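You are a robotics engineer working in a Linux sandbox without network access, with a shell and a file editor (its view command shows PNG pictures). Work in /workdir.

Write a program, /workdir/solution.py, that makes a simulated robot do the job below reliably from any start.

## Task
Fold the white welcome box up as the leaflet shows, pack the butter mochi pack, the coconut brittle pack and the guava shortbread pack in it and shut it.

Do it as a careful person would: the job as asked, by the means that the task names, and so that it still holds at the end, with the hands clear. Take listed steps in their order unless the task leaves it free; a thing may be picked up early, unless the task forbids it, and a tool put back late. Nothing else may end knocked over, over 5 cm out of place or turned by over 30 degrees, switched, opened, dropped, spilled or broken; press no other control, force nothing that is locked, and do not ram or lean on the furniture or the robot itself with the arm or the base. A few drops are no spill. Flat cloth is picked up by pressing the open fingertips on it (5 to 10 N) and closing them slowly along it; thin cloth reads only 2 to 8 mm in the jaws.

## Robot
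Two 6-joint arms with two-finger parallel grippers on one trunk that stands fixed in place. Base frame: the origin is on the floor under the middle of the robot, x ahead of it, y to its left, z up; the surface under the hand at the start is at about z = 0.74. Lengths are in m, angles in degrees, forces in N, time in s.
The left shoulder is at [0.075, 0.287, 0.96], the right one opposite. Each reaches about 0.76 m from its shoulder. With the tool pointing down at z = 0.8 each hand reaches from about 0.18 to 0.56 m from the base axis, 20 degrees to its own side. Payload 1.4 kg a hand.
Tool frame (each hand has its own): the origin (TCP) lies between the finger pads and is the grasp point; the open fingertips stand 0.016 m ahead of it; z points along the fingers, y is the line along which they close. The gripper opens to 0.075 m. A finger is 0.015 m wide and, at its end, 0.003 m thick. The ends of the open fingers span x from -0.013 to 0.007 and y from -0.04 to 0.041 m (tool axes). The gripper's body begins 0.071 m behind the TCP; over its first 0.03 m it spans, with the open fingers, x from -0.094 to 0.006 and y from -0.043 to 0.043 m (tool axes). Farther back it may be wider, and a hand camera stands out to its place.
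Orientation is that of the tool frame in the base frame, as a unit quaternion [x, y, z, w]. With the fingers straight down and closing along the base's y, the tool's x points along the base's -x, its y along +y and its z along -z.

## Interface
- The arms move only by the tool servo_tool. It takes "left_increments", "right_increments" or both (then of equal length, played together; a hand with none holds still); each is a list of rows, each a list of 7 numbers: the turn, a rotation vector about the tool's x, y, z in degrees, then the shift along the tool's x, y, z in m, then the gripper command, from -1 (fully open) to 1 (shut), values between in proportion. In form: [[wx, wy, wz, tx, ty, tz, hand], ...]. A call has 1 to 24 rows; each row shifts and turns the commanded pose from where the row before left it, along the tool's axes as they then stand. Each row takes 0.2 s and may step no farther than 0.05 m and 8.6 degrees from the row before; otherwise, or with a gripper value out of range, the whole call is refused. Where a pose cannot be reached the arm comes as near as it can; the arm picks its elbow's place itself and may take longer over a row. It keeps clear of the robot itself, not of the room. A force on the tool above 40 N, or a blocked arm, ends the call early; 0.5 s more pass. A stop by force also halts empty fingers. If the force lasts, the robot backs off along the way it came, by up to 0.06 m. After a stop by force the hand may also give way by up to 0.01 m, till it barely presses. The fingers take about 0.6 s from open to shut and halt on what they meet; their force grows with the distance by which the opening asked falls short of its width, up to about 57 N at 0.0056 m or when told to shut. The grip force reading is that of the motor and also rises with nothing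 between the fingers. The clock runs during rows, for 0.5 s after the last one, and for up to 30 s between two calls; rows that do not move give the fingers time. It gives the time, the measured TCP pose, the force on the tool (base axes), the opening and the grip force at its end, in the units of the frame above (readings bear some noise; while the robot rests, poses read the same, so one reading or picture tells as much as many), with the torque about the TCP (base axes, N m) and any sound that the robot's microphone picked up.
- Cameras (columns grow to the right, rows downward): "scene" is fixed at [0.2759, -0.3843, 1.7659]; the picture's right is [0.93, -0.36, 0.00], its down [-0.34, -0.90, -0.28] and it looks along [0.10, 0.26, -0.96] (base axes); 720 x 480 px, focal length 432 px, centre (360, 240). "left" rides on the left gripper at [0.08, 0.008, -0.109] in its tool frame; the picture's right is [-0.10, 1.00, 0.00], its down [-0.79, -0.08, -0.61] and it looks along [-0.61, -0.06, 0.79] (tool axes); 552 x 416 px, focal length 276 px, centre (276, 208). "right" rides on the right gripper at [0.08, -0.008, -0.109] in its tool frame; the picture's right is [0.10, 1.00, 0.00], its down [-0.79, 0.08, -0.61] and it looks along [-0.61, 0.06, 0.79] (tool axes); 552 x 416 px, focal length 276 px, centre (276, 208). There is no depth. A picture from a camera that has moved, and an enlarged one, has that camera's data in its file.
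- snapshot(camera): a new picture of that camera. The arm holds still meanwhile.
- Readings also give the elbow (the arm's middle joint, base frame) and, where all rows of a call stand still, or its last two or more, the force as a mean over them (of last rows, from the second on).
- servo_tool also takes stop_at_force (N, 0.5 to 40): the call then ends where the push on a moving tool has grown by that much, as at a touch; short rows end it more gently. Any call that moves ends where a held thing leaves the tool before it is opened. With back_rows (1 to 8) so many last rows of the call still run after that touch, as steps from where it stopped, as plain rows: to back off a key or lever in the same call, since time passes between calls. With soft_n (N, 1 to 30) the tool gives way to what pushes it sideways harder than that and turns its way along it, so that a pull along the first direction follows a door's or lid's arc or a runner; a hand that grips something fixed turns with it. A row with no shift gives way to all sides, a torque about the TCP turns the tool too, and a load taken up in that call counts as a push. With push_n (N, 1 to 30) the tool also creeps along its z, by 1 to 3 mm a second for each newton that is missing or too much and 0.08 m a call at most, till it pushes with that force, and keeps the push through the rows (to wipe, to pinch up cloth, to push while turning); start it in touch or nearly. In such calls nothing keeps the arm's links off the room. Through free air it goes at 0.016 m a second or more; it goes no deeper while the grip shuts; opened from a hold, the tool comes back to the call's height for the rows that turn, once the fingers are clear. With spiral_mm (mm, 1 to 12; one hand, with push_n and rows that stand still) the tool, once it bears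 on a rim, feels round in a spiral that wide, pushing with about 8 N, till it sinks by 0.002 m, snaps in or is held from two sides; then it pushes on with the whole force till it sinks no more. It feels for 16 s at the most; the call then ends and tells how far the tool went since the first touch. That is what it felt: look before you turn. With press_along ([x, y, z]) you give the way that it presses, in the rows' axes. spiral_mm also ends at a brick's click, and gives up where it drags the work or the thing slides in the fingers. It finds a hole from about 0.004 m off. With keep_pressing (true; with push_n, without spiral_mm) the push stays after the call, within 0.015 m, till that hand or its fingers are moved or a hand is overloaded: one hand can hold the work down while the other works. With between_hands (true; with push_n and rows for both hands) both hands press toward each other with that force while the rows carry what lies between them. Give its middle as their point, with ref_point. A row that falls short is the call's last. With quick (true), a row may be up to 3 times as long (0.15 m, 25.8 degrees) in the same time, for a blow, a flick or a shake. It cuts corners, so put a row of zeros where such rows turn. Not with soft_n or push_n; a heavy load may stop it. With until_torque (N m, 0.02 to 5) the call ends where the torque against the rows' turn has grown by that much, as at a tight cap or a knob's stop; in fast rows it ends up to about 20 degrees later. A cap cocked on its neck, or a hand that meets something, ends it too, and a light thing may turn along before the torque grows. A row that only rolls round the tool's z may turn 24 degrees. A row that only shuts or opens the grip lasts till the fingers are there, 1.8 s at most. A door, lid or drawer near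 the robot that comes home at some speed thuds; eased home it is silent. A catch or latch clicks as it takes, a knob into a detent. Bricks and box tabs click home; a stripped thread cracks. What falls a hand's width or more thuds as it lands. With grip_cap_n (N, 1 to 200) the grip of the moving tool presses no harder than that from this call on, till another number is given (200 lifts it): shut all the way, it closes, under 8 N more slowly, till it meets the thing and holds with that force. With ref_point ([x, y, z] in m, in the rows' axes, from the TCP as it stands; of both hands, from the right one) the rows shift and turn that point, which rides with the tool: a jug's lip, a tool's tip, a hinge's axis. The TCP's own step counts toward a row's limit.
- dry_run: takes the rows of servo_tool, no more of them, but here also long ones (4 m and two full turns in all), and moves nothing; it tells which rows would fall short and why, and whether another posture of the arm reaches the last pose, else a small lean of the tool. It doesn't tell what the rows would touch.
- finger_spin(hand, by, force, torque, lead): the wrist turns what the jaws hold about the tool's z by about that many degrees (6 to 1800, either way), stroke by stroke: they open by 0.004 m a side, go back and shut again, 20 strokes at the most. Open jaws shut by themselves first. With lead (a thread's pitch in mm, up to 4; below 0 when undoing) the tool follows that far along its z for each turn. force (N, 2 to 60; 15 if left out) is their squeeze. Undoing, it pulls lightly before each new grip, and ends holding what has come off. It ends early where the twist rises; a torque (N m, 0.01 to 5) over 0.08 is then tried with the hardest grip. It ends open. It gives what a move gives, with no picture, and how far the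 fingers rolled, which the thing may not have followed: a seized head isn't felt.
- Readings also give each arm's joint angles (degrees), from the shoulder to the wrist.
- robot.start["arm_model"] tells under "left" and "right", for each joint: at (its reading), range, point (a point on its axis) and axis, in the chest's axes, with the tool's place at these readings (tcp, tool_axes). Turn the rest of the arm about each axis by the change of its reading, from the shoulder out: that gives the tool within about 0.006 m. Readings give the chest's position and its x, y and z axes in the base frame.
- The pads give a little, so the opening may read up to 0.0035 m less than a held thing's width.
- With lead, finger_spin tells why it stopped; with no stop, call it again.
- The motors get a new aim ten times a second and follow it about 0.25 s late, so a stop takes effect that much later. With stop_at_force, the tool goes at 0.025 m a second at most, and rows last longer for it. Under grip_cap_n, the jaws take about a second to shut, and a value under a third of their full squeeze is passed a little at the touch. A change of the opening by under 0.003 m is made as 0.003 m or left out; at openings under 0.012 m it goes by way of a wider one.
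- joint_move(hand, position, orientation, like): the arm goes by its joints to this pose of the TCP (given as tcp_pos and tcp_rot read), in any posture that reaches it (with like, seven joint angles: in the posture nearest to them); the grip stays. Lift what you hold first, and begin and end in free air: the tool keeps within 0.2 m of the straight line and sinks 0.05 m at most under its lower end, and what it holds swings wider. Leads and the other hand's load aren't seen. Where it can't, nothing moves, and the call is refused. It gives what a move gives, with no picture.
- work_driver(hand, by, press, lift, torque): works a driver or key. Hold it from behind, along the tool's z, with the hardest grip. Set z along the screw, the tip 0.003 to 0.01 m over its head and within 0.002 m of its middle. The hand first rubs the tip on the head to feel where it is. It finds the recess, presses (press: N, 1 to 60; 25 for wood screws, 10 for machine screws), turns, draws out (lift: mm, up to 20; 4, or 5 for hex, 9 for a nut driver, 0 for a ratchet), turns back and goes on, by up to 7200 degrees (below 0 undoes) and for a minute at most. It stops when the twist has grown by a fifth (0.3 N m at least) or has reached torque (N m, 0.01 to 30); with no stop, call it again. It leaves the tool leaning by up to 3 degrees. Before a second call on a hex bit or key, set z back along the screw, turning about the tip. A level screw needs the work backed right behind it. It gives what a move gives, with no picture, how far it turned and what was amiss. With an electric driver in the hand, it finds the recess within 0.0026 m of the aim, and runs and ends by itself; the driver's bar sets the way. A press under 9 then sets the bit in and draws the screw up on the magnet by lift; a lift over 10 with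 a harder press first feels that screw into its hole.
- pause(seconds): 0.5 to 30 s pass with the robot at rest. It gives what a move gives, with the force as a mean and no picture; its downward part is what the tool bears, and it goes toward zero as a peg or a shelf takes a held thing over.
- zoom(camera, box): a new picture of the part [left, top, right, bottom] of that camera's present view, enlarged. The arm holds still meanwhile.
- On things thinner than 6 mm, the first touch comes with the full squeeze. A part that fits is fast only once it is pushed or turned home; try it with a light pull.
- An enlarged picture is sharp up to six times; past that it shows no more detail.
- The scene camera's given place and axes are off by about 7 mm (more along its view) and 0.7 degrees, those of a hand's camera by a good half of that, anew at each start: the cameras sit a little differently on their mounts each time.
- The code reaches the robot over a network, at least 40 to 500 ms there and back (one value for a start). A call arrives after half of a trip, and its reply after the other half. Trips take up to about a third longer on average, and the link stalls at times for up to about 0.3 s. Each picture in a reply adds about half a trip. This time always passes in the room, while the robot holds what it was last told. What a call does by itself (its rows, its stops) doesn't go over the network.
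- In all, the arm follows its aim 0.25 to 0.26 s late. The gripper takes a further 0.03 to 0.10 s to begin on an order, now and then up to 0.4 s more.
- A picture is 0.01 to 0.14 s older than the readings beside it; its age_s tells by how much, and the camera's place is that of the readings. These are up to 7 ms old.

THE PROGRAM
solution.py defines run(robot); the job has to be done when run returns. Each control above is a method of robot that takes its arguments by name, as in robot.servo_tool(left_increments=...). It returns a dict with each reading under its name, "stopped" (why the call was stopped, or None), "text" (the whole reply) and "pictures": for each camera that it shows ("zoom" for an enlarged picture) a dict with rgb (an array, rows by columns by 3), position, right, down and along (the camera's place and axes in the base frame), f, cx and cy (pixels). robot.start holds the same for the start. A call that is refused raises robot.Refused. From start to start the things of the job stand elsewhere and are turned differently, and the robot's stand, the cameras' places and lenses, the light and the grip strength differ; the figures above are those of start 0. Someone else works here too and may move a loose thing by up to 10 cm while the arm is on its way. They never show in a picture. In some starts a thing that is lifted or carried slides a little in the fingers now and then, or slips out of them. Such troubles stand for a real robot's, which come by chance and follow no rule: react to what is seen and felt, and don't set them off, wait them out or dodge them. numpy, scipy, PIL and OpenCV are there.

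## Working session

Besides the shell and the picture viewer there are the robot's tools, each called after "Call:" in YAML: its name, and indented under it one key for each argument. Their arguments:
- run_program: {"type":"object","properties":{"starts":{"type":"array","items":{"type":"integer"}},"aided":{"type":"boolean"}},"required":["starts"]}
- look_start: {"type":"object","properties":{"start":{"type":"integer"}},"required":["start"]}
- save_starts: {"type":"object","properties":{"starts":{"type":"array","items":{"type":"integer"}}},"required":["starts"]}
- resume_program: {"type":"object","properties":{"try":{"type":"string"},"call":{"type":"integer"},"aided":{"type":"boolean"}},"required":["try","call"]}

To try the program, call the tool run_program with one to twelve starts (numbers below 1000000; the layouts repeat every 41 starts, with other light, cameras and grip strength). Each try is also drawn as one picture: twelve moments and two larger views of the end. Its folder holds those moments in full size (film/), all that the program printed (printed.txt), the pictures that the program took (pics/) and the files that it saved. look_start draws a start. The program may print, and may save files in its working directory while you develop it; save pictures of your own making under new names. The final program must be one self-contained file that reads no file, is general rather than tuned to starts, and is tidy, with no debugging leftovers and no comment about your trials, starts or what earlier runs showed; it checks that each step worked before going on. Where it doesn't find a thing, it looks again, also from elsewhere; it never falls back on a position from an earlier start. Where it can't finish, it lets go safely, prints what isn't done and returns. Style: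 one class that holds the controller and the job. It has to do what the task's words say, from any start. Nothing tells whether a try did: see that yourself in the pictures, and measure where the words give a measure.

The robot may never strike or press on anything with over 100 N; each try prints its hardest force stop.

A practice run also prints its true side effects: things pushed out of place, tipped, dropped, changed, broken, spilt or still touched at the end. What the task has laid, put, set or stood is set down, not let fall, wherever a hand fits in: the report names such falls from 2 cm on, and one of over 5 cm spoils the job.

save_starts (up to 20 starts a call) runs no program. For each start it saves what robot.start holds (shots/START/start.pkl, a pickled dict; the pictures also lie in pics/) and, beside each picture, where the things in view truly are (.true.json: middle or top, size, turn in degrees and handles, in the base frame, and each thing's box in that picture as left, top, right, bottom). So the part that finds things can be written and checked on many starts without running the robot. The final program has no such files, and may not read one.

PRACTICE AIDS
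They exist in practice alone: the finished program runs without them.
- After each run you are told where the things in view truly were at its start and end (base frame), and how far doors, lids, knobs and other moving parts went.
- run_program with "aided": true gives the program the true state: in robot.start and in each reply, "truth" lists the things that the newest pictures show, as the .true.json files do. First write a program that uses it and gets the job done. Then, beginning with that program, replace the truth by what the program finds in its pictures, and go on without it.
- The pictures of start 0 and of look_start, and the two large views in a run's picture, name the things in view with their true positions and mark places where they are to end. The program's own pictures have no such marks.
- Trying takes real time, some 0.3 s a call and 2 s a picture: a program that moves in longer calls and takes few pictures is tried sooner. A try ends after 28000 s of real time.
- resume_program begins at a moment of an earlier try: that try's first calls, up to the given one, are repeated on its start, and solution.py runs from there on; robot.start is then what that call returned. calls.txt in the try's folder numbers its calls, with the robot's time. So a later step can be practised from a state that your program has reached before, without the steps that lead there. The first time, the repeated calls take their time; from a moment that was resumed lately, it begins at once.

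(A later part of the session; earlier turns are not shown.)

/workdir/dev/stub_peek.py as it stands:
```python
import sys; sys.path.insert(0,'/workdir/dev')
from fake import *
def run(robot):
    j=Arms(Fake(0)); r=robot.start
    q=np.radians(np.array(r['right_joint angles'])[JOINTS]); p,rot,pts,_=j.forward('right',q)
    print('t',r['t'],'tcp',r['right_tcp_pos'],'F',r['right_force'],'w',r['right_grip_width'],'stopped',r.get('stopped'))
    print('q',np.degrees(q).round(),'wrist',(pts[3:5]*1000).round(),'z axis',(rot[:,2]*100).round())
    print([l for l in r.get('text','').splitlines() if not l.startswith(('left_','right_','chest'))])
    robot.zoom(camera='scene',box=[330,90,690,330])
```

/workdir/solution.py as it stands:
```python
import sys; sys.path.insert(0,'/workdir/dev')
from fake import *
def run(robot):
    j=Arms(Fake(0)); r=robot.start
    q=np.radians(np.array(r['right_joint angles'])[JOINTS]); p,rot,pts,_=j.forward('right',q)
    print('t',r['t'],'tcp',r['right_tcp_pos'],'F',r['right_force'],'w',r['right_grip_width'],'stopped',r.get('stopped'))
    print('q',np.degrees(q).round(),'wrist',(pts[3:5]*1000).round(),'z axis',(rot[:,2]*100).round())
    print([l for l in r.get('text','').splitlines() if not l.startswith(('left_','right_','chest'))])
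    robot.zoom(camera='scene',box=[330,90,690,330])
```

Call:
resume_program:
  try: "122_start150"
  call: 121

```text
start 150: the program ran to its end; ended at 226 s after 1 calls; force stops 0; side effects: wb box is still touched; wb box right side is still touched; picture: runs/123_start150/film.png
truly, at the start (base frame, m): white welcome box middle [0.449, -0.288, 0.741], turned 152.0 degrees; butter mochi pack middle [0.354, 0.005, 0.751], turned 140.0 degrees; white welcome box inside top [0.449, -0.29, 0.743], turned 152.0 degrees; coconut brittle pack middle [0.578, 0.085, 0.749], turned -103.0 degrees; guava shortbread pack middle [0.529, 0.008, 0.75], turned -89.0 degrees; white welcome box right side middle [0.351, -0.237, 0.741], turned to 0.0 degrees (shut 90.0, open 0.0); white welcome box right front ear middle [0.406, -0.133, 0.741], turned to -0.0 degrees (shut 90.0, open 0.0); white welcome box right back ear middle [0.298, -0.34, 0.741], turned to 0.0 degrees (shut 90.0, open 0.0); white welcome box front wall middle [0.503, -0.186, 0.741], turned to -0.0 degrees (shut 90.0, open 0.0); white welcome box back wall middle [0.396, -0.391, 0.741], turned to -0.0 degrees (shut 90.0, open 0.0); white welcome box wall top middle [0.516, -0.161, 0.741], turned to -0.0 degrees (shut 90.0, open 0.0); white welcome box inner wall middle [0.528, -0.137, 0.741], turned to 0.0 degrees (shut 90.0, open 0.0); white welcome box left side middle [0.548, -0.339, 0.741], turned to 0.0 degrees (shut 90.0, open 0.0); white welcome box right lid wing middle [0.254, -0.445, 0.741], turned to 0.0 degrees (shut 90.0, open 0.0); white welcome box left front ear middle [0.602, -0.235, 0.741], turned to -0.0 degrees (shut 90.0, open 0.0); white welcome box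 left back ear middle [0.494, -0.442, 0.741], turned to 0.0 degrees (shut 90.0, open 0.0)
truly, at the end (base frame, m): white welcome box middle [0.492, -0.291, 0.741], turned 155.0 degrees; butter mochi pack middle [0.354, 0.005, 0.751], turned 140.0 degrees; white welcome box inside top [0.491, -0.293, 0.743], turned 155.0 degrees; coconut brittle pack middle [0.578, 0.085, 0.749], turned -103.0 degrees; guava shortbread pack middle [0.529, 0.008, 0.75], turned -89.0 degrees; white welcome box right side middle [0.4, -0.25, 0.761], turned to 54.9 degrees (shut 90.0, open 0.0); white welcome box right back ear middle [0.353, -0.354, 0.761], turned to 0.0 degrees (shut 90.0, open 0.0); white welcome box right front ear middle [0.449, -0.143, 0.761], turned to 0.0 degrees (shut 90.0, open 0.0); white welcome box back wall middle [0.443, -0.397, 0.742], turned to 0.0 degrees (shut 90.0, open 0.0); white welcome box front wall middle [0.54, -0.186, 0.742], turned to 0.1 degrees (shut 90.0, open 0.0); white welcome box wall top middle [0.551, -0.161, 0.742], turned to -0.0 degrees (shut 90.0, open 0.0); white welcome box inner wall middle [0.563, -0.137, 0.742], turned to -0.0 degrees (shut 90.0, open 0.0); white welcome box left side middle [0.592, -0.338, 0.742], turned to 0.1 degrees (shut 90.0, open 0.0); white welcome box right lid wing middle [0.304, -0.458, 0.742], turned to 0.0 degrees (shut 90.0, open 0.0); white welcome box left back ear middle [0.544, -0.442, 0.742], turned to 0.0 degrees (shut 90.0, open 0.0); white welcome box left front ear middle [0.641, -0.231, 0.742], turned to 0.6 degrees (shut 90.0, open 0.0)
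truly, parts that move: white welcome box right side turns from 90 (shut) to 0 (open) degrees: 0 at the start, 0 to 54.9 on the way, 54.9 at the end; white welcome box right front ear turns from 90 (shut) to 0 (open) degrees: -0 at the start, -0 to -0 on the way, 0 at the end; white welcome box right back ear turns from 90 (shut) to 0 (open) degrees: 0 at the start, 0 to 0 on the way, 0 at the end; white welcome box front wall turns from 90 (shut) to 0 (open) degrees: -0 at the start, -0 to 0.1 on the way, 0.1 at the end; white welcome box back wall turns from 90 (shut) to 0 (open) degrees: -0 at the start, -0 to 0.1 on the way, 0 at the end; white welcome box wall top turns from 90 (shut) to 0 (open) degrees: -0 at the start, -0 to -0 on the way, -0 at the end; white welcome box inner wall turns from 90 (shut) to 0 (open) degrees: 0 at the start, 0 to 0 on the way, -0 at the end; white welcome box left side turns from 90 (shut) to 0 (open) degrees: 0 at the start, 0 to 0.1 on the way, 0.1 at the end
t 226.2 tcp [0.4109, -0.2517, 0.757] F [-8.1, 1.3, 21.5] w 0.0479 stopped None
q [  6.  60.  71.  73.  73. -68.] wrist [[ 529. -247.  972.]
 [ 534. -247.  888.]] z axis [-43.  24. -87.]
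['t: 226.2', "right joints allow a turn about the tool's z of: [190.0, -40.0]"]
```

Call:
resume_program:
  try: "122_start150"
  call: 122

```text
start 150: the program ran to its end; ended at 228 s after 1 calls; force stops 1, the hardest at 54 N; side effects: wb box is still touched; picture: runs/124_start150/film.png
truly, at the start (base frame, m): white welcome box middle [0.449, -0.288, 0.741], turned 152.0 degrees; butter mochi pack middle [0.354, 0.005, 0.751], turned 140.0 degrees; white welcome box inside top [0.449, -0.29, 0.743], turned 152.0 degrees; coconut brittle pack middle [0.578, 0.085, 0.749], turned -103.0 degrees; guava shortbread pack middle [0.529, 0.008, 0.75], turned -89.0 degrees; white welcome box right side middle [0.351, -0.237, 0.741], turned to 0.0 degrees (shut 90.0, open 0.0); white welcome box right front ear middle [0.406, -0.133, 0.741], turned to -0.0 degrees (shut 90.0, open 0.0); white welcome box right back ear middle [0.298, -0.34, 0.741], turned to 0.0 degrees (shut 90.0, open 0.0); white welcome box front wall middle [0.503, -0.186, 0.741], turned to -0.0 degrees (shut 90.0, open 0.0); white welcome box back wall middle [0.396, -0.391, 0.741], turned to -0.0 degrees (shut 90.0, open 0.0); white welcome box wall top middle [0.516, -0.161, 0.741], turned to -0.0 degrees (shut 90.0, open 0.0); white welcome box inner wall middle [0.528, -0.137, 0.741], turned to 0.0 degrees (shut 90.0, open 0.0); white welcome box left side middle [0.548, -0.339, 0.741], turned to 0.0 degrees (shut 90.0, open 0.0); white welcome box right lid wing middle [0.254, -0.445, 0.741], turned to 0.0 degrees (shut 90.0, open 0.0); white welcome box left front ear middle [0.602, -0.235, 0.741], turned to -0.0 degrees (shut 90.0, open 0.0); white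 welcome box left back ear middle [0.494, -0.442, 0.741], turned to 0.0 degrees (shut 90.0, open 0.0)
truly, at the end (base frame, m): white welcome box middle [0.509, -0.3, 0.741], turned 152.0 degrees; butter mochi pack middle [0.354, 0.005, 0.751], turned 140.0 degrees; white welcome box inside top [0.508, -0.302, 0.743], turned 152.0 degrees; coconut brittle pack middle [0.578, 0.085, 0.749], turned -103.0 degrees; guava shortbread pack middle [0.529, 0.008, 0.75], turned -89.0 degrees; white welcome box right side middle [0.419, -0.252, 0.76], turned to 50.2 degrees (shut 90.0, open 0.0); white welcome box right back ear middle [0.364, -0.354, 0.76], turned to 0.0 degrees (shut 90.0, open 0.0); white welcome box right front ear middle [0.475, -0.149, 0.76], turned to 0.0 degrees (shut 90.0, open 0.0); white welcome box front wall middle [0.564, -0.198, 0.742], turned to 0.2 degrees (shut 90.0, open 0.0); white welcome box back wall middle [0.454, -0.402, 0.741], turned to 0.0 degrees (shut 90.0, open 0.0); white welcome box wall top middle [0.577, -0.174, 0.742], turned to -0.0 degrees (shut 90.0, open 0.0); white welcome box inner wall middle [0.589, -0.151, 0.742], turned to -0.0 degrees (shut 90.0, open 0.0); white welcome box left side middle [0.606, -0.353, 0.742], turned to 0.1 degrees (shut 90.0, open 0.0); white welcome box right lid wing middle [0.311, -0.455, 0.742], turned to 0.0 degrees (shut 90.0, open 0.0); white welcome box left back ear middle [0.551, -0.454, 0.742], turned to 0.1 degrees (shut 90.0, open 0.0); white welcome box left front ear middle [0.662, -0.249, 0.742], turned to 0.5 degrees (shut 90.0, open 0.0)
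truly, parts that move: white welcome box right side turns from 90 (shut) to 0 (open) degrees: 0 at the start, 0 to 54.9 on the way, 50.2 at the end; white welcome box right front ear turns from 90 (shut) to 0 (open) degrees: -0 at the start, -0 to -0 on the way, 0 at the end; white welcome box right back ear turns from 90 (shut) to 0 (open) degrees: 0 at the start, 0 to 0 on the way, 0 at the end; white welcome box front wall turns from 90 (shut) to 0 (open) degrees: -0 at the start, -0 to 0.2 on the way, 0.2 at the end; white welcome box back wall turns from 90 (shut) to 0 (open) degrees: -0 at the start, -0 to -0 on the way, 0 at the end; white welcome box wall top turns from 90 (shut) to 0 (open) degrees: -0 at the start, -0 to -0 on the way, -0 at the end; white welcome box inner wall turns from 90 (shut) to 0 (open) degrees: 0 at the start, 0 to 0 on the way, -0 at the end; white welcome box left side turns from 90 (shut) to 0 (open) degrees: 0 at the start, 0 to 0.1 on the way, 0.1 at the end
t 227.3 tcp [0.4437, -0.2465, 0.7592] F [-5.7, -0.4, 9.5] w 0.043 stopped stopped in row 1 (right hand): the force on the tool passed its limit at 54 N (the readings are from after the stop); the commanded pose is now the measured one
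q [  6.  67.  57.  79.  71. -64.] wrist [[ 556. -252.  977.]
 [ 564. -251.  893.]] z axis [-39.  29. -87.]
['t: 227.3', "right joints allow a turn about the tool's z of: [190.0, -40.0]", 'stops so far: 1, the hardest at 54 N', 'stopped in row 1 (right hand): the force on the tool passed its limit at 54 N (the readings are from after the stop); the commanded pose is now the measured one']
```

Call:
resume_program:
  try: "122_start150"
  call: 123

```text
start 150: the program ran to its end; ended at 230 s after 1 calls; force stops 1, the hardest at 54 N; side effects: wb box is still touched; picture: runs/125_start150/film.png
truly, at the start (base frame, m): white welcome box middle [0.449, -0.288, 0.741], turned 152.0 degrees; butter mochi pack middle [0.354, 0.005, 0.751], turned 140.0 degrees; white welcome box inside top [0.449, -0.29, 0.743], turned 152.0 degrees; coconut brittle pack middle [0.578, 0.085, 0.749], turned -103.0 degrees; guava shortbread pack middle [0.529, 0.008, 0.75], turned -89.0 degrees; white welcome box right side middle [0.351, -0.237, 0.741], turned to 0.0 degrees (shut 90.0, open 0.0); white welcome box right front ear middle [0.406, -0.133, 0.741], turned to -0.0 degrees (shut 90.0, open 0.0); white welcome box right back ear middle [0.298, -0.34, 0.741], turned to 0.0 degrees (shut 90.0, open 0.0); white welcome box front wall middle [0.503, -0.186, 0.741], turned to -0.0 degrees (shut 90.0, open 0.0); white welcome box back wall middle [0.396, -0.391, 0.741], turned to -0.0 degrees (shut 90.0, open 0.0); white welcome box wall top middle [0.516, -0.161, 0.741], turned to -0.0 degrees (shut 90.0, open 0.0); white welcome box inner wall middle [0.528, -0.137, 0.741], turned to 0.0 degrees (shut 90.0, open 0.0); white welcome box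 left side middle [0.548, -0.339, 0.741], turned to 0.0 degrees (shut 90.0, open 0.0); white welcome box right lid wing middle [0.254, -0.445, 0.741], turned to 0.0 degrees (shut 90.0, open 0.0); white welcome box left front ear middle [0.602, -0.235, 0.741], turned to -0.0 degrees (shut 90.0, open 0.0); white welcome box left back ear middle [0.494, -0.442, 0.741], turned to 0.0 degrees (shut 90.0, open 0.0)
truly, at the end (base frame, m): white welcome box middle [0.5, -0.301, 0.741], turned 152.0 degrees; butter mochi pack middle [0.354, 0.005, 0.751], turned 140.0 degrees; coconut brittle pack middle [0.578, 0.085, 0.749], turned -103.0 degrees; guava shortbread pack middle [0.529, 0.008, 0.75], turned -89.0 degrees; white welcome box right side middle [0.404, -0.251, 0.752], turned to 25.6 degrees (shut 90.0, open 0.0); white welcome box right back ear middle [0.35, -0.352, 0.752], turned to 0.0 degrees (shut 90.0, open 0.0); white welcome box right front ear middle [0.46, -0.147, 0.752], turned to 0.0 degrees (shut 90.0, open 0.0); white welcome box back wall middle [0.446, -0.404, 0.741], turned to 0.0 degrees (shut 90.0, open 0.0); white welcome box front wall middle [0.554, -0.199, 0.742], turned to 0.2 degrees (shut 90.0, open 0.0); white welcome box wall top middle [0.567, -0.175, 0.742], turned to -0.0 degrees (shut 90.0, open 0.0); white welcome box inner wall middle [0.58, -0.151, 0.742], turned to -0.0 degrees (shut 90.0, open 0.0); white welcome box left side middle [0.598, -0.353, 0.742], turned to 0.1 degrees (shut 90.0, open 0.0); white welcome box right lid wing middle [0.303, -0.457, 0.742], turned to 0.0 degrees (shut 90.0, open 0.0); white welcome box left back ear middle [0.543, -0.455, 0.742], turned to 0.1 degrees (shut 90.0, open 0.0); white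 welcome box left front ear middle [0.653, -0.25, 0.742], turned to 0.5 degrees (shut 90.0, open 0.0); white welcome box lid middle [0.394, -0.501, 0.741], turned to -0.0 degrees (shut 90.0, open 0.0)
truly, parts that move: white welcome box right side turns from 90 (shut) to 0 (open) degrees: 0 at the start, 0 to 54.9 on the way, 25.6 at the end; white welcome box right front ear turns from 90 (shut) to 0 (open) degrees: -0 at the start, -0 to -0 on the way, 0 at the end; white welcome box right back ear turns from 90 (shut) to 0 (open) degrees: 0 at the start, 0 to 0 on the way, 0 at the end; white welcome box front wall turns from 90 (shut) to 0 (open) degrees: -0 at the start, -0 to 0.2 on the way, 0.2 at the end; white welcome box back wall turns from 90 (shut) to 0 (open) degrees: -0 at the start, -0 to -0 on the way, 0 at the end; white welcome box wall top turns from 90 (shut) to 0 (open) degrees: -0 at the start, -0 to -0 on the way, -0 at the end; white welcome box inner wall turns from 90 (shut) to 0 (open) degrees: 0 at the start, 0 to 0 on the way, -0 at the end; white welcome box left side turns from 90 (shut) to 0 (open) degrees: 0 at the start, 0 to 0.1 on the way, 0.1 at the end
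t 229.5 tcp [0.4052, -0.2448, 0.7696] F [7.6, -0.1, 2.2] w 0.0745 stopped None
q [  6.  61.  68.  79.  71. -67.] wrist [[ 536. -246.  977.]
 [ 536. -246.  893.]] z axis [-48.  28. -83.]
['t: 229.5', "right joints allow a turn about the tool's z of: [190.0, -50.0]", 'stops so far: 1, the hardest at 54 N']
```

```bash
cd /workdir; cmp solution.py dev/stub_peek.py && echo "peek stub in place"; ls -la dev/final_v13.py
```

```text
peek stub in place
-rw-r--r-- 1 agent agent 91005 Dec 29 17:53 dev/final_v13.py
```

Call:
resume_program:
  try: "122_start150"
  call: 1380

```text
start 150: the program ran to its end; ended at 2046 s after 1 calls; force stops 3, the hardest at 54 N; side effects: torch leaflet was pushed out of place; wb box lid is still touched; picture: runs/126_start150/film.png
truly, at the start (base frame, m): white welcome box middle [0.449, -0.288, 0.741], turned 152.0 degrees; butter mochi pack middle [0.354, 0.005, 0.751], turned 140.0 degrees; white welcome box inside top [0.449, -0.29, 0.743], turned 152.0 degrees; coconut brittle pack middle [0.578, 0.085, 0.749], turned -103.0 degrees; guava shortbread pack middle [0.529, 0.008, 0.75], turned -89.0 degrees; white welcome box right side middle [0.351, -0.237, 0.741], turned to 0.0 degrees (shut 90.0, open 0.0); white welcome box right front ear middle [0.406, -0.133, 0.741], turned to -0.0 degrees (shut 90.0, open 0.0); white welcome box right back ear middle [0.298, -0.34, 0.741], turned to 0.0 degrees (shut 90.0, open 0.0); white welcome box front wall middle [0.503, -0.186, 0.741], turned to -0.0 degrees (shut 90.0, open 0.0); white welcome box back wall middle [0.396, -0.391, 0.741], turned to -0.0 degrees (shut 90.0, open 0.0); white welcome box wall top middle [0.516, -0.161, 0.741], turned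 to -0.0 degrees (shut 90.0, open 0.0); white welcome box inner wall middle [0.528, -0.137, 0.741], turned to 0.0 degrees (shut 90.0, open 0.0); white welcome box left side middle [0.548, -0.339, 0.741], turned to 0.0 degrees (shut 90.0, open 0.0); white welcome box right lid wing middle [0.254, -0.445, 0.741], turned to 0.0 degrees (shut 90.0, open 0.0); white welcome box left front ear middle [0.602, -0.235, 0.741], turned to -0.0 degrees (shut 90.0, open 0.0); white welcome box left back ear middle [0.494, -0.442, 0.741], turned to 0.0 degrees (shut 90.0, open 0.0)
truly, at the end (base frame, m): white welcome box middle [0.507, -0.15, 0.741], turned -176.0 degrees; butter mochi pack middle [0.496, -0.11, 0.754], turned 94.0 degrees; white welcome box inside top [0.507, -0.152, 0.743], turned -176.0 degrees; coconut brittle pack middle [0.499, -0.156, 0.752], turned -87.0 degrees; guava shortbread pack middle [0.504, -0.206, 0.753], turned -86.0 degrees; white welcome box right lid wing middle [0.423, -0.386, 0.75], turned to 25.3 degrees (shut 90.0, open 0.0); white welcome box lid middle [0.522, -0.376, 0.741], turned to 0.0 degrees (shut 90.0, open 0.0); white welcome box lid flap middle [0.528, -0.469, 0.76], turned to 69.8 degrees (shut 90.0, open 0.0); white welcome box left lid wing middle [0.601, -0.374, 0.76], turned to 97.3 degrees (shut 90.0, open 0.0); white welcome box back wall middle [0.515, -0.266, 0.741], turned to -0.0 degrees (shut 90.0, open 0.0); white welcome box right back ear middle [0.453, -0.242, 0.766], turned to 91.6 degrees (shut 90.0, open 0.0); white welcome box left back ear middle [0.572, -0.236, 0.765], turned to 86.6 degrees (shut 90.0, open 0.0); white welcome box right side middle [0.421, -0.156, 0.766], turned to 89.8 degrees (shut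 90.0, open 0.0); white welcome box left side middle [0.594, -0.145, 0.766], turned to 90.1 degrees (shut 90.0, open 0.0); red syrup bottle middle [0.56, -0.715, 0.803], turned -94.0 degrees; white welcome box inner wall middle [0.502, -0.066, 0.766], turned to 86.2 degrees (shut 90.0, open 0.0)
truly, parts that move: white welcome box right side turns from 90 (shut) to 0 (open) degrees: 0 at the start, 0 to 160.6 on the way, 89.8 at the end; white welcome box right front ear turns from 90 (shut) to 0 (open) degrees: -0 at the start, -77.9 to 154.3 on the way, 89.6 at the end; white welcome box right back ear turns from 90 (shut) to 0 (open) degrees: 0 at the start, -77.8 to 161.1 on the way, 91.6 at the end; white welcome box front wall turns from 90 (shut) to 0 (open) degrees: -0 at the start, -0 to 90.6 on the way, 89.4 at the end; white welcome box back wall turns from 90 (shut) to 0 (open) degrees: -0 at the start, -0.6 to 7.3 on the way, -0 at the end; white welcome box wall top turns from 90 (shut) to 0 (open) degrees: -0 at the start, -0.1 to 97.6 on the way, 92.9 at the end; white welcome box inner wall turns from 90 (shut) to 0 (open) degrees: 0 at the start, 0 to 109.6 on the way, 86.2 at the end; white welcome box left side turns from 90 (shut) to 0 (open) degrees: 0 at the start, 0 to 161.5 on the way, 90.1 at the end
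t 2045.6 tcp [0.4569, -0.4078, 0.7657] F [8.1, -3.0, -2.0] w 0.0406 stopped stopped in row 2 (right hand): the force on the tool passed its limit at 40 N (the readings are from after the stop); the commanded pose is now the measured one
q [-18.  64.  58.  74.  97.  67.] wrist [[ 533. -453.  995.]
 [ 549. -458.  912.]] z axis [-31.  -3. -95.]
['t: 2045.6', "right joints allow a turn about the tool's z of: [50.0, -190.0]", 'stops so far: 3, the hardest at 54 N', 'stopped in row 2 (right hand): the force on the tool passed its limit at 40 N (the readings are from after the stop); the commanded pose is now the measured one']
```

```bash
cd /workdir; cp dev/final_v13.py solution.py
```

```text
(no output)
```

```bash
cd /workdir; cmp solution.py dev/final_v13.py && echo same; wc -l solution.py; ls dev | head -80; ls runs | tail -5
```

```text
same
1716 solution.py
__pycache__
arms.py
arms_v1.py
arms_v10.py
arms_v12.py
arms_v2.py
arms_v3.py
arms_v4.py
arms_v5.py
arms_v6.py
arms_v7.py
arms_v8.py
arms_v9.py
box.py
box_v1.py
box_v10.py
box_v11.py
box_v12.py
box_v2.py
box_v3.py
box_v4.py
box_v5.py
box_v6.py
box_v7.py
box_v8.py
box_v9.py
build.py
dbg.py
errs.pkl
exp_flat.py
exp_near.py
exp_near2.py
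exp_slip.py
exp_views.py
exp_wing.py
eyes.py
fake.py
final.py
final_v1.py
final_v10.py
final_v13.py
fit.py
geo.py
job.py
job_v1.py
job_v2.py
kin.py
lib.py
mont.py
mosaic.npy
off.py
outline.py
reach.py
rect.py
roll.sh
runner.py
sheet.py
show.sh
sights.pkl
stub_main.py
stub_peek.py
t_brush.py
t_cal.py
t_cal2.py
t_cal3.py
t_cal4.py
t_col.py
t_conv.py
t_cover.py
t_design.py
t_desk.py
t_desk2.py
t_desk3.py
t_dry.py
t_ear.py
t_ear2.py
t_ease.py
t_edge.py
t_elbow.py
t_first.py
122_start432
123_start150
124_start150
125_start150
126_start150
```

```bash
cd /workdir; grep -n "inboard" solution.py; sed -n 1,140p solution.py
```

```text
464:        self.inboard = 0.42
801:            self.inboard = np.clip(place[0] * MM + 0.03, 0.42, 0.49)
1226:        self.row = max(rows, key=lambda row: min(6, *(self.gap([x, row, 180]) for x in (400, self.inboard / MM)))) * MM
1227:        self.crease("right side", self.inboard, 135, 4, 62)
1534:        for name, x in (("left lid wing", 0.41), ("right lid wing", max(0.445, self.inboard - 0.01))):
"""Fold the welcome box, pack the three packs in it and shut it."""
import itertools

import cv2
import numpy as np
from scipy.optimize import least_squares
from scipy.spatial.transform import Rotation

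HANDS = ("left", "right")
UP = np.array([0.0, 0.0, 1.0])
MM = 0.001
TABLE = 0.74
CARD = 3.0                       # thickness of the card, mm
TIP = 0.016                      # the fingertips stand this far ahead of the TCP
JOINTS = [0, 1, 3, 4, 5, 6]      # the readings that belong to real joints
STIFFNESS = np.array([350.0, 400.0, 300.0, 20.0, 22.0, 20.0])   # N m per radian

# Creases of the blank in its own frame (mm; y from the front wall to the lid):
# parent panel, a point on the crease, direction to the free edge, depth of the panel.
CREASES = {
    "right side": ("base", (86.5, 0), (1, 0), 47.5),
    "left side": ("base", (-86.5, 0), (-1, 0), 47.5),
    "right front ear": ("right side", (110, -88.3), (0, -1), 60),
    "left front ear": ("left side", (-110, -88.3), (0, -1), 60),
    "right back ear": ("right side", (110, 88.3), (0, 1), 55),
    "left back ear": ("left side", (-110, 88.3), (0, 1), 55),
    "front wall": ("base", (0, -91.5), (0, -1), 48.2),
    "wall top": ("front wall", (0, -139.7), (0, -1), 6.7),
    "inner wall": ("wall top", (0, -146.4), (0, -1), 46),
    "back wall": ("base", (0, 91.5), (0, 1), 48.1),
    "lid": ("back wall", (0, 139.6), (0, 1), 172.7),
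    "right lid wing": ("lid", (82.2, 225), (1, 0), 39.4),
    "left lid wing": ("lid", (-82.2, 225), (-1, 0), 39.4),
    "lid flap": ("lid", (0, 312.3), (0, 1), 39.4),
}
PANELS = ["base", *CREASES]

# Corners of the panels and of the slots on the blank's right half; the left half mirrors them.
CORNERS = {
    "base": [(86.5, -91.5), (86.5, 91.5)],
    "side": [(86.5, -88.3), (134, -88.3), (134, 88.3), (86.5, 88.3)],
    "front ear": [(89.5, -88.3), (89.5, -148.2), (122, -148.2), (131.8, -128.5), (131.8, -88.3)],
    "back ear": [(89.5, 88.3), (131.8, 88.3), (131.8, 123.5), (122, 143.2), (89.5, 143.2)],
    "front wall": [(86.5, -139.7), (86.5, -91.5)],
    "wall top": [(83.7, -146.4), (83.7, -139.7)],
    "inner wall": [(30.5, -192.5), (30.5, -195.5), (64.5, -195.5), (64.5, -192.5), (80.7, -192.5), (83.7, -146.4)],
    "back wall": [(86.5, 91.5), (86.5, 139.6)],
    "lid": [(82.2, 139.6), (82.2, 312.3)],
    "lid wing": [(82.2, 145.5), (90.5, 148), (99.5, 155.2), (109.5, 167.7), (121.6, 190), (121.6, 290), (82.2, 305)],
    "lid flap": [(77, 312.3), (65.7, 351.8)],
    "slot": [(28.8, -87.7), (28.8, -82.7), (65.8, -82.7), (65.8, -87.7)],
}

# The packs: size (mm), tint (logarithm of red and of blue over green) and the share of that tint which still counts.
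PACKS = {
    "butter mochi pack": ((44, 115, 22), (0.15, -0.66), 0.5),
    "coconut brittle pack": ((40, 115, 18), (-0.45, 0.05), 0.3),
    "guava shortbread pack": ((42, 115, 20), (0.43, 0.15), 0.5),
}

# What may be amiss in an arm, as mean and spread: the joints' zeros (degrees), their sag (degrees per N m),
# and the shift (mm) and turn (degrees) of its camera on the mount.
FLAW_MEAN = np.r_[np.zeros(6), 0, 0.05, 0.12, 0.2, 0.6, 0, np.zeros(6)]
FLAW_SPREAD = np.r_[[1.5] * 6, 0.01, 0.03, 0.06, 0.2, 0.3, 0.01, [3] * 3, [0.35] * 3]
STRETCHED = 26                   # with the elbow straighter than this, the force readings go wild
LEVEL = (0, 0)
TILTS = [LEVEL, (3, 0), (1.5, 2.6), (-1.5, 2.6), (-3, 0), (-1.5, -2.6), (1.5, -2.6)]   # of a camera not yet calibrated
FLAT = np.r_[10, 10, 4, [0.01] * len(CREASES)]


# -------------------------------------------------------------------- geometry

def unit(v):
    return np.asarray(v, float) / np.linalg.norm(v)


def spin(vector):
    """The rotation for a rotation vector in degrees."""
    return cv2.Rodrigues(np.radians(np.asarray(vector, float)))[0]


def spin_of(rot):
    return np.degrees(Rotation.from_matrix(rot).as_rotvec())


def turn(axis, degrees):
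    return spin(unit(axis) * degrees)


def frame(z, x):
    """The orientation with this z axis and its x axis as near to x as can be."""
    z = unit(z)
    x = unit(x - z * (z @ x))
    return np.stack([x, np.cross(z, x), z], 1)


def sin(degrees):
    return np.sin(np.radians(degrees))


def cos(degrees):
    return np.cos(np.radians(degrees))


def wrap(degrees):
    return (degrees + 180) % 360 - 180


def outline(name):
    side, _, rest = name.partition(" ")
    if side in HANDS:
        corners = np.array(CORNERS[rest], float)
        return corners if side == "right" else corners[::-1] * [-1, 1]
    half = np.array(CORNERS[name], float)
    return np.vstack([half, half[::-1] * [-1, 1]])


def chain(name):
    """The creases between the base and this panel."""
    return [] if name == "base" else chain(CREASES[name][0]) + [name]


def carried(creases):
    """Which of the panels turn with these creases."""
    return np.array([any(crease in chain(name) for crease in creases) for name in PANELS])


def layout(shape):
    """Rotation and shift (mm, base frame) of each panel for a shape: x, y, yaw and the angles of the creases."""
    poses = {"base": (turn(UP, shape[2]), np.r_[shape[:2], TABLE / MM])}
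    for (name, (parent, point, outward, _)), angle in zip(CREASES.items(), shape[3:]):
        rot, shift = poses[parent]
        fold, hinge = turn((outward[1], -outward[0], 0), angle), np.array([*point, CARD / 2])
        poses[name] = rot @ fold, shift + rot @ (hinge - fold @ hinge)
    return np.array([pose[0] for pose in poses.values()]), np.array([pose[1] for pose in poses.values()])


def rim_points(gap=5.0):
    """Points along the rims of the panels: their panel, place, way out of the card and crease (-1: a cut edge)."""
    rows = []
```

```bash
cd /workdir; sed -n 440,860p solution.py
```

```text
    def __init__(self, robot):
        self.robot = robot
        self.reading = robot.start
        chest = np.array(robot.start["chest position"])
        self.arms, self.flaws, self.mounts = {}, {}, {}
        for hand in HANDS:
            model = robot.start["arm_model"][hand]
            axes = np.array(model["axis"])[JOINTS]
            self.arms[hand] = dict(
                at=np.radians(np.array(model["at"])[JOINTS]),
                range=np.radians(np.array(model["range"])[JOINTS]),
                point=np.array(model["point"])[JOINTS] + chest,
                axis=axes / np.linalg.norm(axes, axis=1)[:, None],
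                tcp=np.array(model["tcp"]) + chest,
                rot=Rotation.from_matrix(np.array(model["tool_axes"]).T).as_matrix())
            self.flaws[hand] = FLAW_MEAN.copy()
            view, (p, rot) = make_view(robot.start["pictures"][hand], True), self.read(hand)
            self.mounts[hand] = rot.T @ (view["eye"] - p / MM), rot.T @ view["rot"]
        self.sent = {hand: self.read(hand) for hand in HANDS}
        self.command = {hand: self.pose(hand) for hand in HANDS}
        self.opening = {hand: 75.0 for hand in HANDS}
        self.shape = np.r_[450.0, -150.0, 180.0, np.zeros(len(CREASES))]
        self.heard = ""
        self.depth = 0.605
        self.inboard = 0.42
        self.places = {}
        self.row = 0.0
        self.holder = None

    # ---------------------------------------------------------------- the arms

    def read(self, hand):
        return (np.array(self.reading[hand + "_tcp_pos"]),
                Rotation.from_quat(self.reading[hand + "_tcp_rot"]).as_matrix())

    def pose(self, hand):
        """Where the tool truly is."""
        (p, rot), (shift, twist) = self.read(hand), self.error(hand, self.joints(hand))
        return p + shift, twist @ rot

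    def joints(self, hand):
        return np.radians(np.array(self.reading[hand + "_joint angles"])[JOINTS])

    def width(self, hand):
        return self.reading[hand + "_grip_width"] / MM

    def force(self, hand):
        return np.array(self.reading[hand + "_force"])

    def shoulder(self, hand):
        return self.arms[hand]["point"][0] * [1, 1, 0]

    def forward(self, hand, q):
        """Place and orientation of the tool, and a point on each joint's axis with that axis."""
        arm = self.arms[hand]
        rot, shift, points, axes = np.eye(3), np.zeros(3), [], []
        for point, axis, angle in zip(arm["point"], arm["axis"], q - arm["at"]):
            points.append(rot @ point + shift)
            axes.append(rot @ axis)
            rot = rot @ cv2.Rodrigues(axis * angle)[0]
            shift = points[-1] - rot @ point
        return rot @ arm["tcp"] + shift, rot @ arm["rot"], np.array(points), np.array(axes)

    def error(self, hand, q, flaws=None):
        """The shift and the turn from where the tool is read to where it is, at these joint angles."""
        flaws = self.flaws[hand] if flaws is None else flaws
        p, rot, points, axes = self.forward(hand, q)
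        masses = [(1, 1.0, (points[1] + points[2]) / 2), (2, 1.3, 0.7 * points[2] + 0.3 * points[3]),
                  (3, 0.4, points[3]), (4, 0.4, points[4]), (5, 0.8, p - 0.1 * rot[:, 2])]
        torque = sum(9.8 * mass * np.sum(np.cross(UP, at - points) * axes, 1) * (np.arange(6) <= joint)
                     for joint, mass, at in masses)
        true, true_rot, _, _ = self.forward(hand, q + np.radians(flaws[:6] + flaws[6:12] * torque))
        return true - p, true_rot @ rot.T

    def inverse(self, hand, p, rot, q=None):
        """Joint angles for a pose, and how far inside their ranges they are (below 0: out of reach)."""
        arm = self.arms[hand]
        low, high = arm["range"].T
        offset = np.radians(self.flaws[hand][:6])
        if q is None:
            out = p - 0.2 * rot[:, 2] - self.shoulder(hand)
            q = np.r_[np.arctan2(out[1], out[0]), np.radians([30, 100, 60, 90, 0])]
            q[0] *= np.sign(arm["axis"][0, 2])
            _, now_rot, _, axes = self.forward(hand, q)
            twist = now_rot.T @ rot
            q[5] = np.arctan2(twist[1, 0] - twist[0, 1], twist[0, 0] + twist[1, 1]) * (axes[5] @ now_rot[:, 2])
        for _ in range(30):
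            now, now_rot, points, axes = self.forward(hand, q + offset)
            error = np.r_[p - now, 0.2 * np.radians(spin_of(rot @ now_rot.T))]
            if np.linalg.norm(error) < 1e-4:
                spare = np.degrees(np.minimum(q - low, high - q).min())
                return q, min(spare, np.degrees(q[2]) - STRETCHED, (self.depth - points[4, 0]) / MM / 2)
            jacobian = np.vstack([np.cross(axes, now - points).T, 0.2 * axes.T])
            step = jacobian.T @ np.linalg.solve(jacobian @ jacobian.T + 1e-4 * np.eye(6), error)
            q = np.clip(q + step * min(1, 0.4 / np.abs(step).max()), low, high)
        return q, -STRETCHED - np.linalg.norm(error) / MM

    def room(self, hand, poses):
        """The least margin of the joints along these poses, in degrees."""
        q, least = None, 180
        for pose in poses:
            q, margin = self.inverse(hand, pose[0], pose[1], q)
            least = min(least, margin)
        return least

    def within_reach(self, hand, p, rot, seed=None):
        """The place nearest to p, toward the shoulder, that the tool can take, with its joint angles."""
        back = unit((self.shoulder(hand) - p) * [1, 1, 0])
        for nearer in np.arange(0, 0.12, 0.012):
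            q, margin = self.inverse(hand, p + back * nearer, rot, seed)
            if margin > 3:
                return p + back * nearer, q
        return p, self.inverse(hand, p, rot, seed)[0]

    def eased(self, hand, tip, rot, margin=8, most=64):
        """This orientation, pointed away from the shoulder as far as the arm needs to bring the fingertips there."""
        axis, best = np.cross(tip - self.shoulder(hand), UP), (-np.inf, rot)
        for more in range(0, most, 4):
            tilted = turn(axis, more) @ rot
            spare = self.inverse(hand, tip - tilted[:, 2] * TIP, tilted)[1]
            if spare > best[0]:
                best = spare + 1, tilted
            if spare > margin:
                break
        return best[1]

    def bearing(self, hand, p, rot, force, at=None):
        """The command that makes the soft arm push with this force while the tool is at (p, rot)."""
        q, _ = self.inverse(hand, p, rot, self.joints(hand))
        now, now_rot, points, axes = self.forward(hand, q)
        at = p + rot[:, 2] * TIP if at is None else at
        torque = np.cross(axes, at + now - p - points) @ force
        bent, bent_rot, _, _ = self.forward(hand, q + torque * (1 / STIFFNESS + np.radians(self.flaws[hand][6:12])))
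        return p + bent - now, bent_rot @ now_rot.T @ rot

    def slack(self, hand, p, rot, at=None):
        """How much higher than at this pose the tool has met what it now bears on."""
        return (self.command[hand][0] - self.bearing(hand, p, rot, -self.force(hand)[2] * UP, at)[0])[2]

    def rows(self, hand, way, step, sweep, count):
        """The rows that take the tool through these true poses, each with the opening to have on the way there."""
        p0, rot0 = self.sent[hand]
        q, rows = self.joints(hand), []
        for p, rot, *opening in way:
            self.command[hand] = p, rot
            if opening:
                self.opening[hand] = float(np.clip(opening[0], 0, 75))
            q, _ = self.inverse(hand, p, rot, q)
            shift, twist = self.error(hand, q)
            p, rot = p - shift, twist.T @ rot
            angles = spin_of(rot0.T @ rot)
            n = int(max(count, np.ceil(np.linalg.norm(p - p0) / step), np.ceil(np.linalg.norm(angles) / sweep)))
            for i in range(n):
                here = rot0 @ spin(angles * i / n)
                rows.append([float(v) for v in (*angles / n, *here.T @ (p - p0) / n, 1 - self.opening[hand] / 37.5)])
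            p0, rot0 = p, rot
        self.sent[hand] = p0, rot0
        return rows

    def move(self, hand, way, step=0.03, sweep=7.0, count=1, **options):
        """Runs a hand through a list of (place, orientation[, opening]); False if it fell short."""
        rows = self.rows(hand, way, step, sweep, count)
        for first in range(0, len(rows), 24):
            self.reading = self.robot.servo_tool(**{hand + "_increments": rows[first:first + 24]}, **options)
            self.heard += "".join(line for line in self.reading["text"].splitlines() if "heard" in line)
            if self.reading["stopped"] or hand + " hand out of reach" in self.reading["text"]:
                self.regain(hand)
                return False
        return True

    def tare(self, hand):
        """Reckons further rows from where the hand now rests, so that its droop drops out of them."""
        self.sent[hand], self.command[hand] = self.read(hand), self.pose(hand)

    def regain(self, stopped):
        """A call that ends early leaves the hands commanded to where they are: one that held the box presses again."""
        for hand in HANDS:
            if hand == stopped or self.force(hand)[2] < 14:
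                self.tare(hand)
                if hand == self.holder != stopped:
                    self.bear_down(hand)

    def bear_down(self, hand):
        """Holds the box down with a hand that touches it."""
        self.holder = None
        p, rot = self.pose(hand)[0], self.command[hand][1]
        self.move(hand, [self.bearing(hand, p + UP * 2 * MM, rot, -23 * UP)], count=3)
        self.holder = hand

    def shift(self, hand, by, **options):
        p, rot = self.command[hand]
        return self.move(hand, [(p + by, rot)], **options)

    def jaws(self, hand, opening, **options):
        return self.move(hand, [(*self.command[hand], opening)], **options)

    def wait(self, seconds):
        self.reading = self.robot.pause(seconds=seconds)

    def follow(self, hand, way, tries=1, limit=14, sink=3, most=np.inf):
        """Goes through the poses one by one and makes up for the soft arm's lag; False if it is borne up too hard."""
        lag = self.command[hand][0] - self.pose(hand)[0]
        for p, rot, *opening in way:
            for _ in range(tries):
                lag = np.clip(lag / MM, [-limit, -limit, -sink], [limit, limit, 12]) * MM
                for _ in range(3):
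                    self.move(hand, [(p + lag, rot, *opening)], step=0.012)
                    if "left the tool" not in self.reading["text"]:
                        break
                miss = p - self.pose(hand)[0]
                lag += 0.9 * miss
                if np.linalg.norm(miss) < 1.5 * MM:
                    break
            if self.force(hand)[2] > most:
                return False
        return True

    def raised(self, hand, p, rot, height):
        """The pose over this one with the fingertips at that height or more, and its joint angles."""
        tip = p + rot[:, 2] * TIP
        tip[2] = max(tip[2], height)
        rot = self.eased(hand, tip, rot, 7, 32)
        p, q = self.within_reach(hand, tip - rot[:, 2] * TIP, rot)
        return p, rot, q

    def travel(self, hand, p, rot, opening, height=0.845):
        """Goes up to a free height, across with the wrist turning the way it can, and down to the pose."""
        for _ in range(3):
            p0, rot0 = self.pose(hand)
            self.sent[hand] = self.sent[hand] if np.linalg.norm(self.command[hand][0] - p0) < 0.03 else self.read(hand)
            start, start_rot, q0 = self.raised(hand, p0, rot0, height)
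            end, end_rot, q1 = self.raised(hand, p, rot, height)
            n = int(max(1, np.ceil(np.degrees(np.abs(q1 - q0).max()) / 12)))
            way = [(start, start_rot)]
            for s in np.arange(1, n) / n:
                between = self.raised(hand, start + s * (end - start), self.forward(hand, q0 + s * (q1 - q0))[1], 0)
                way.append((*between[:2], opening))
            way.append((end, end_rot, opening))
            shares = np.minimum(np.array([26, 14, 6, 0]) * MM / (np.linalg.norm(end - p) + 1e-6), 1)
            way += [(p + s * (end - p), rot @ spin(s * spin_of(rot.T @ end_rot))) for s in shares]
            if self.move(hand, way, step=0.035, sweep=8, grip_cap_n=200):
                self.tare(hand)
                return True
        return False

    def touch(self, hand, depth=28, step=1.2):
        """Lowers the hand till it bears on something, harder than the joints' friction reads on the way down."""
        borne = np.clip(self.force(hand)[2] + 6, 8, 18)
        for _ in range(int(depth / step)):
            self.shift(hand, -UP * step * MM)
            if self.force(hand)[2] > borne:
                return
        raise RuntimeError("the %s hand found nothing under it" % hand)

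    def lift(self, hand, by=60):
        """Takes the load off a pressing hand where it stands, then raises it."""
        p, rot = self.pose(hand)
        self.holder = None if hand == self.holder else self.holder
        top, _ = self.within_reach(hand, p + UP * by * MM, rot, self.joints(hand))
        self.move(hand, [(p + UP * 2 * MM, rot), (p + UP * 8 * MM, rot), (top, rot)], count=2)

    def park(self, hand, height=0.845):
        side = 1 if hand == "left" else -1
        self.travel(hand, np.array([0.25, side * 0.42, 0.97]), frame(-UP, np.array([-1.0, -side * 0.5, 0])), 75, height)

    # ---------------------------------------------------------------- the box's frame

    def axes(self):
        return turn(UP, self.shape[2])

    def at(self, x, y, z=0.0):
        """A point of the box's frame (mm) in the base frame."""
        return UP * TABLE + (np.r_[self.shape[:2], 0] + self.axes() @ [x, y, z]) * MM

    def along(self, x, y, z=0.0):
        return self.axes() @ unit([x, y, z])

    def angle(self, name):
        return self.shape[2 + PANELS.index(name)]

    def bent(self, angles):
        """The present shape with these creases at other angles."""
        shape = self.shape.copy()
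        for name, angle in angles.items():
            shape[2 + PANELS.index(name)] = angle
        return shape

    def panel(self, name, angle=None):
        """A panel's crease point and its unit vectors: to the free edge, along the crease, out of its inner face."""
        _, point, outward, _ = CREASES[name]
        rot, shift = (part[PANELS.index(name)] for part in layout(self.bent({} if angle is None else {name: angle})))
        out = rot @ [*outward, 0]
        return (rot @ [*point, CARD / 2] + shift) * MM, out, np.cross(out, rot[:, 2]), rot[:, 2]

    # ---------------------------------------------------------------- seeing

    def camera(self, hand, tool, q, flaws):
        """Place (mm) and axes of a hand's camera, and the true TCP, from the tool's pose as it is read."""
        shift, twist = self.error(hand, q, flaws)
        p, rot = (tool[0] + shift) / MM, twist @ tool[1]
        eye, axes = self.mounts[hand]
        return dict(eye=p + rot @ (eye + flaws[12:15]), rot=rot @ spin(flaws[15:]) @ axes, pivot=p)

    def view(self, hand):
        view = make_view(self.robot.snapshot(camera=hand)["pictures"][hand], True)
        eye, axes = self.mounts[hand]
        rot = view["rot"] @ axes.T
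        view.update(hand=hand, tool=((view["eye"] - rot @ eye) * MM, rot), q=self.joints(hand),
                    spread=[0.3, 0.3, 1.2, 0.3, 0.3, 0.2])
        return {**view, **self.camera(hand, view["tool"], view["q"], self.flaws[hand])}

    def overview(self, middle, size):
        """The scene camera's enlarged view of the table around this point, this far to each side."""
        whole = make_view(self.robot.start["pictures"]["scene"], False)
        corners = pixels(whole, np.array([middle / MM + [x * size[0], y * size[1], 0] for x in (-1, 1) for y in (-1, 1)]))
        frame_size = np.array(whole["blind"].shape[::-1])
        half = frame_size * min(0.5, np.max(np.ptp(corners, axis=0) / frame_size) / 2)
        centre = np.clip((corners.max(0) + corners.min(0)) / 2, half, frame_size - half)
        reply = self.robot.zoom(camera="scene", box=[int(v) for v in (*centre - half, *centre + half)])
        view = make_view(reply["pictures"]["zoom"], False)
        return {**view, "pivot": view["eye"], "spread": [0.1, 0.1, 8, 0.01, 0.01, 0.01]}

    def locate(self, view, tries, spread, panels=None, enough=0.62):
        """The shape that fits a view best, the view put right, and the share of the box's rims that it bears out.

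        Each try is a tilt of the camera and a search (reach, swing, gap); they end once the share is enough."""
        best = -np.inf, self.shape.copy(), view, 0
        for tilt, *area in tries:
            tilted = displaced(view, np.r_[0, 0, 0, tilt, 0])
            for shape in search(tilted, self.shape, *area, panels) if area else [self.shape]:
                shape, seen, _ = refine(tilted, shape, spread, panels=panels)
                good, total = agreement(seen, shape, panels)
                if good - 0.4 * total > best[0]:
                    best = good - 0.4 * total, shape, seen, good / (total + 8)
            if best[3] > enough:
                break
        return best[1:]

    def find_blank(self):
        """Place and turn of the flat box, from the scene camera or else from the right hand's."""
        area = (160, 240), 54, 8
        view = self.overview(np.array([0.45, -0.2, TABLE]), (280, 480))
        shape, _, share = self.locate(view, [(LEVEL, *area)], FLAT)
        for y in (-0.2, -0.33, -0.07):
            if share < 0.66:
                self.hover("right", np.array([0.32, y, 1.0]), frame(-UP, np.array([-1.0, 0, 0])), 75)
                view = {**self.view("right"), "spread": [0.3, 0.3, 8, 2.5, 2.5, 0.3]}
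                shape, _, share = self.locate(view, [(tilt, *area) for tilt in TILTS], FLAT, enough=0.8)
                self.park("right")
        if share < 0.66:
            raise RuntimeError("the flat box is not to be seen")
        return shape[:3]

    def get_bearings(self):
        """Finds the flat box and calibrates the arms on it; anew if it was moved meanwhile."""
        for hand in HANDS:
            self.park(hand)
        place = self.find_blank()
        for _ in range(3):
            self.shape[:3] = before = place
            self.depth = max(0.605, place[0] * MM + 0.12)
            self.inboard = np.clip(place[0] * MM + 0.03, 0.42, 0.49)
            done = self.calibrate()
            place = self.find_blank()
            if done and np.linalg.norm(place - before) < 10:
                return
        raise RuntimeError("the hands' cameras cannot make out the box")

    def fit(self, view, loose):
        """The box's shape in a view, the view put right and the share of rims borne out, leaving out loose creases."""
        creases, panels = np.where(self.shape[3:] > 5, 2.5, 1), ~carried(loose)
        if self.holder:
            found = self.locate(view, [(LEVEL,)], np.r_[2, 2, 0.7, creases], panels)
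            if found[2] > 0.5:
                return found
        return self.locate(view, [(LEVEL,), (LEVEL, 30, 10, 5), (LEVEL, 128, 36, 8)], np.r_[10, 10, 4, creases], panels)

    def glance(self, hand, *loose, least=0.58):
        """Takes the box's shape from the hand's picture if that shows it plainly, and gives the picture."""
        shape, seen, share = self.fit(self.view(hand), loose)
        if share > least:
            self.shape = shape
            return seen

    def look(self, hand, *loose):
        """Finds the box in the hand's picture, if need be from higher up and from other sides."""
        seen, side = self.glance(hand, *loose), 1 if hand == "right" else -1
        height = max(0.94, self.pose(hand)[0][2] - TIP)
        for x, y, roll, least in ((0, 100, 0, 0.55), (60, 100, 50, 0.5), (0, 100 if self.holder else 0, -40, 0.45)):
            if not seen:
                rot = frame(-UP, turn(UP, side * roll) @ [-1, 0, 0])
                self.hover(hand, self.at(x, side * y), rot, self.opening[hand], height)
                seen = self.glance(hand, *loose, least=least)
        if not seen:
            raise RuntimeError("the box is not to be made out")
        return seen

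    def measure(self, hand, spots, ranges, height=215, lean=0):
        """Looks down from over these spots (x, y, roll) and finds the angles of creases, each within its range.

        One view alone is misled by a panel that it sees square on or edge-on."""
        sights, index = [], [2 + PANELS.index(name) for name in ranges]
        for x, y, roll in spots:
            rot = turn(self.along(1, 0), lean) @ frame(-UP, self.along(cos(roll), sin(roll)))
            self.hover(hand, self.at(x, y, height), rot, 75, TABLE + (105 if height < 250 else 250) * MM)
            sights.append((self.look(hand, *ranges), self.shape.copy()))

        def merit(angles):
            merits = []
            for seen, shape in sights:
                shape[index] = angles
                good, total = agreement(seen, shape, carried(ranges))
                weight = min(1, 0.2 + max(breadth(seen, shape, name) for name in ranges) / 14)
                merits.append(weight * (good - 0.4 * total) / (total + 8))
            return sum(merits)

        self.shape[index] = max(itertools.product(*(range(*limits) for limits in ranges.values())), key=merit)

    def hover(self, hand, p, rot, opening, height=0.845):
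        self.travel(hand, *self.raised(hand, p, rot, height)[:2], opening, height)
```

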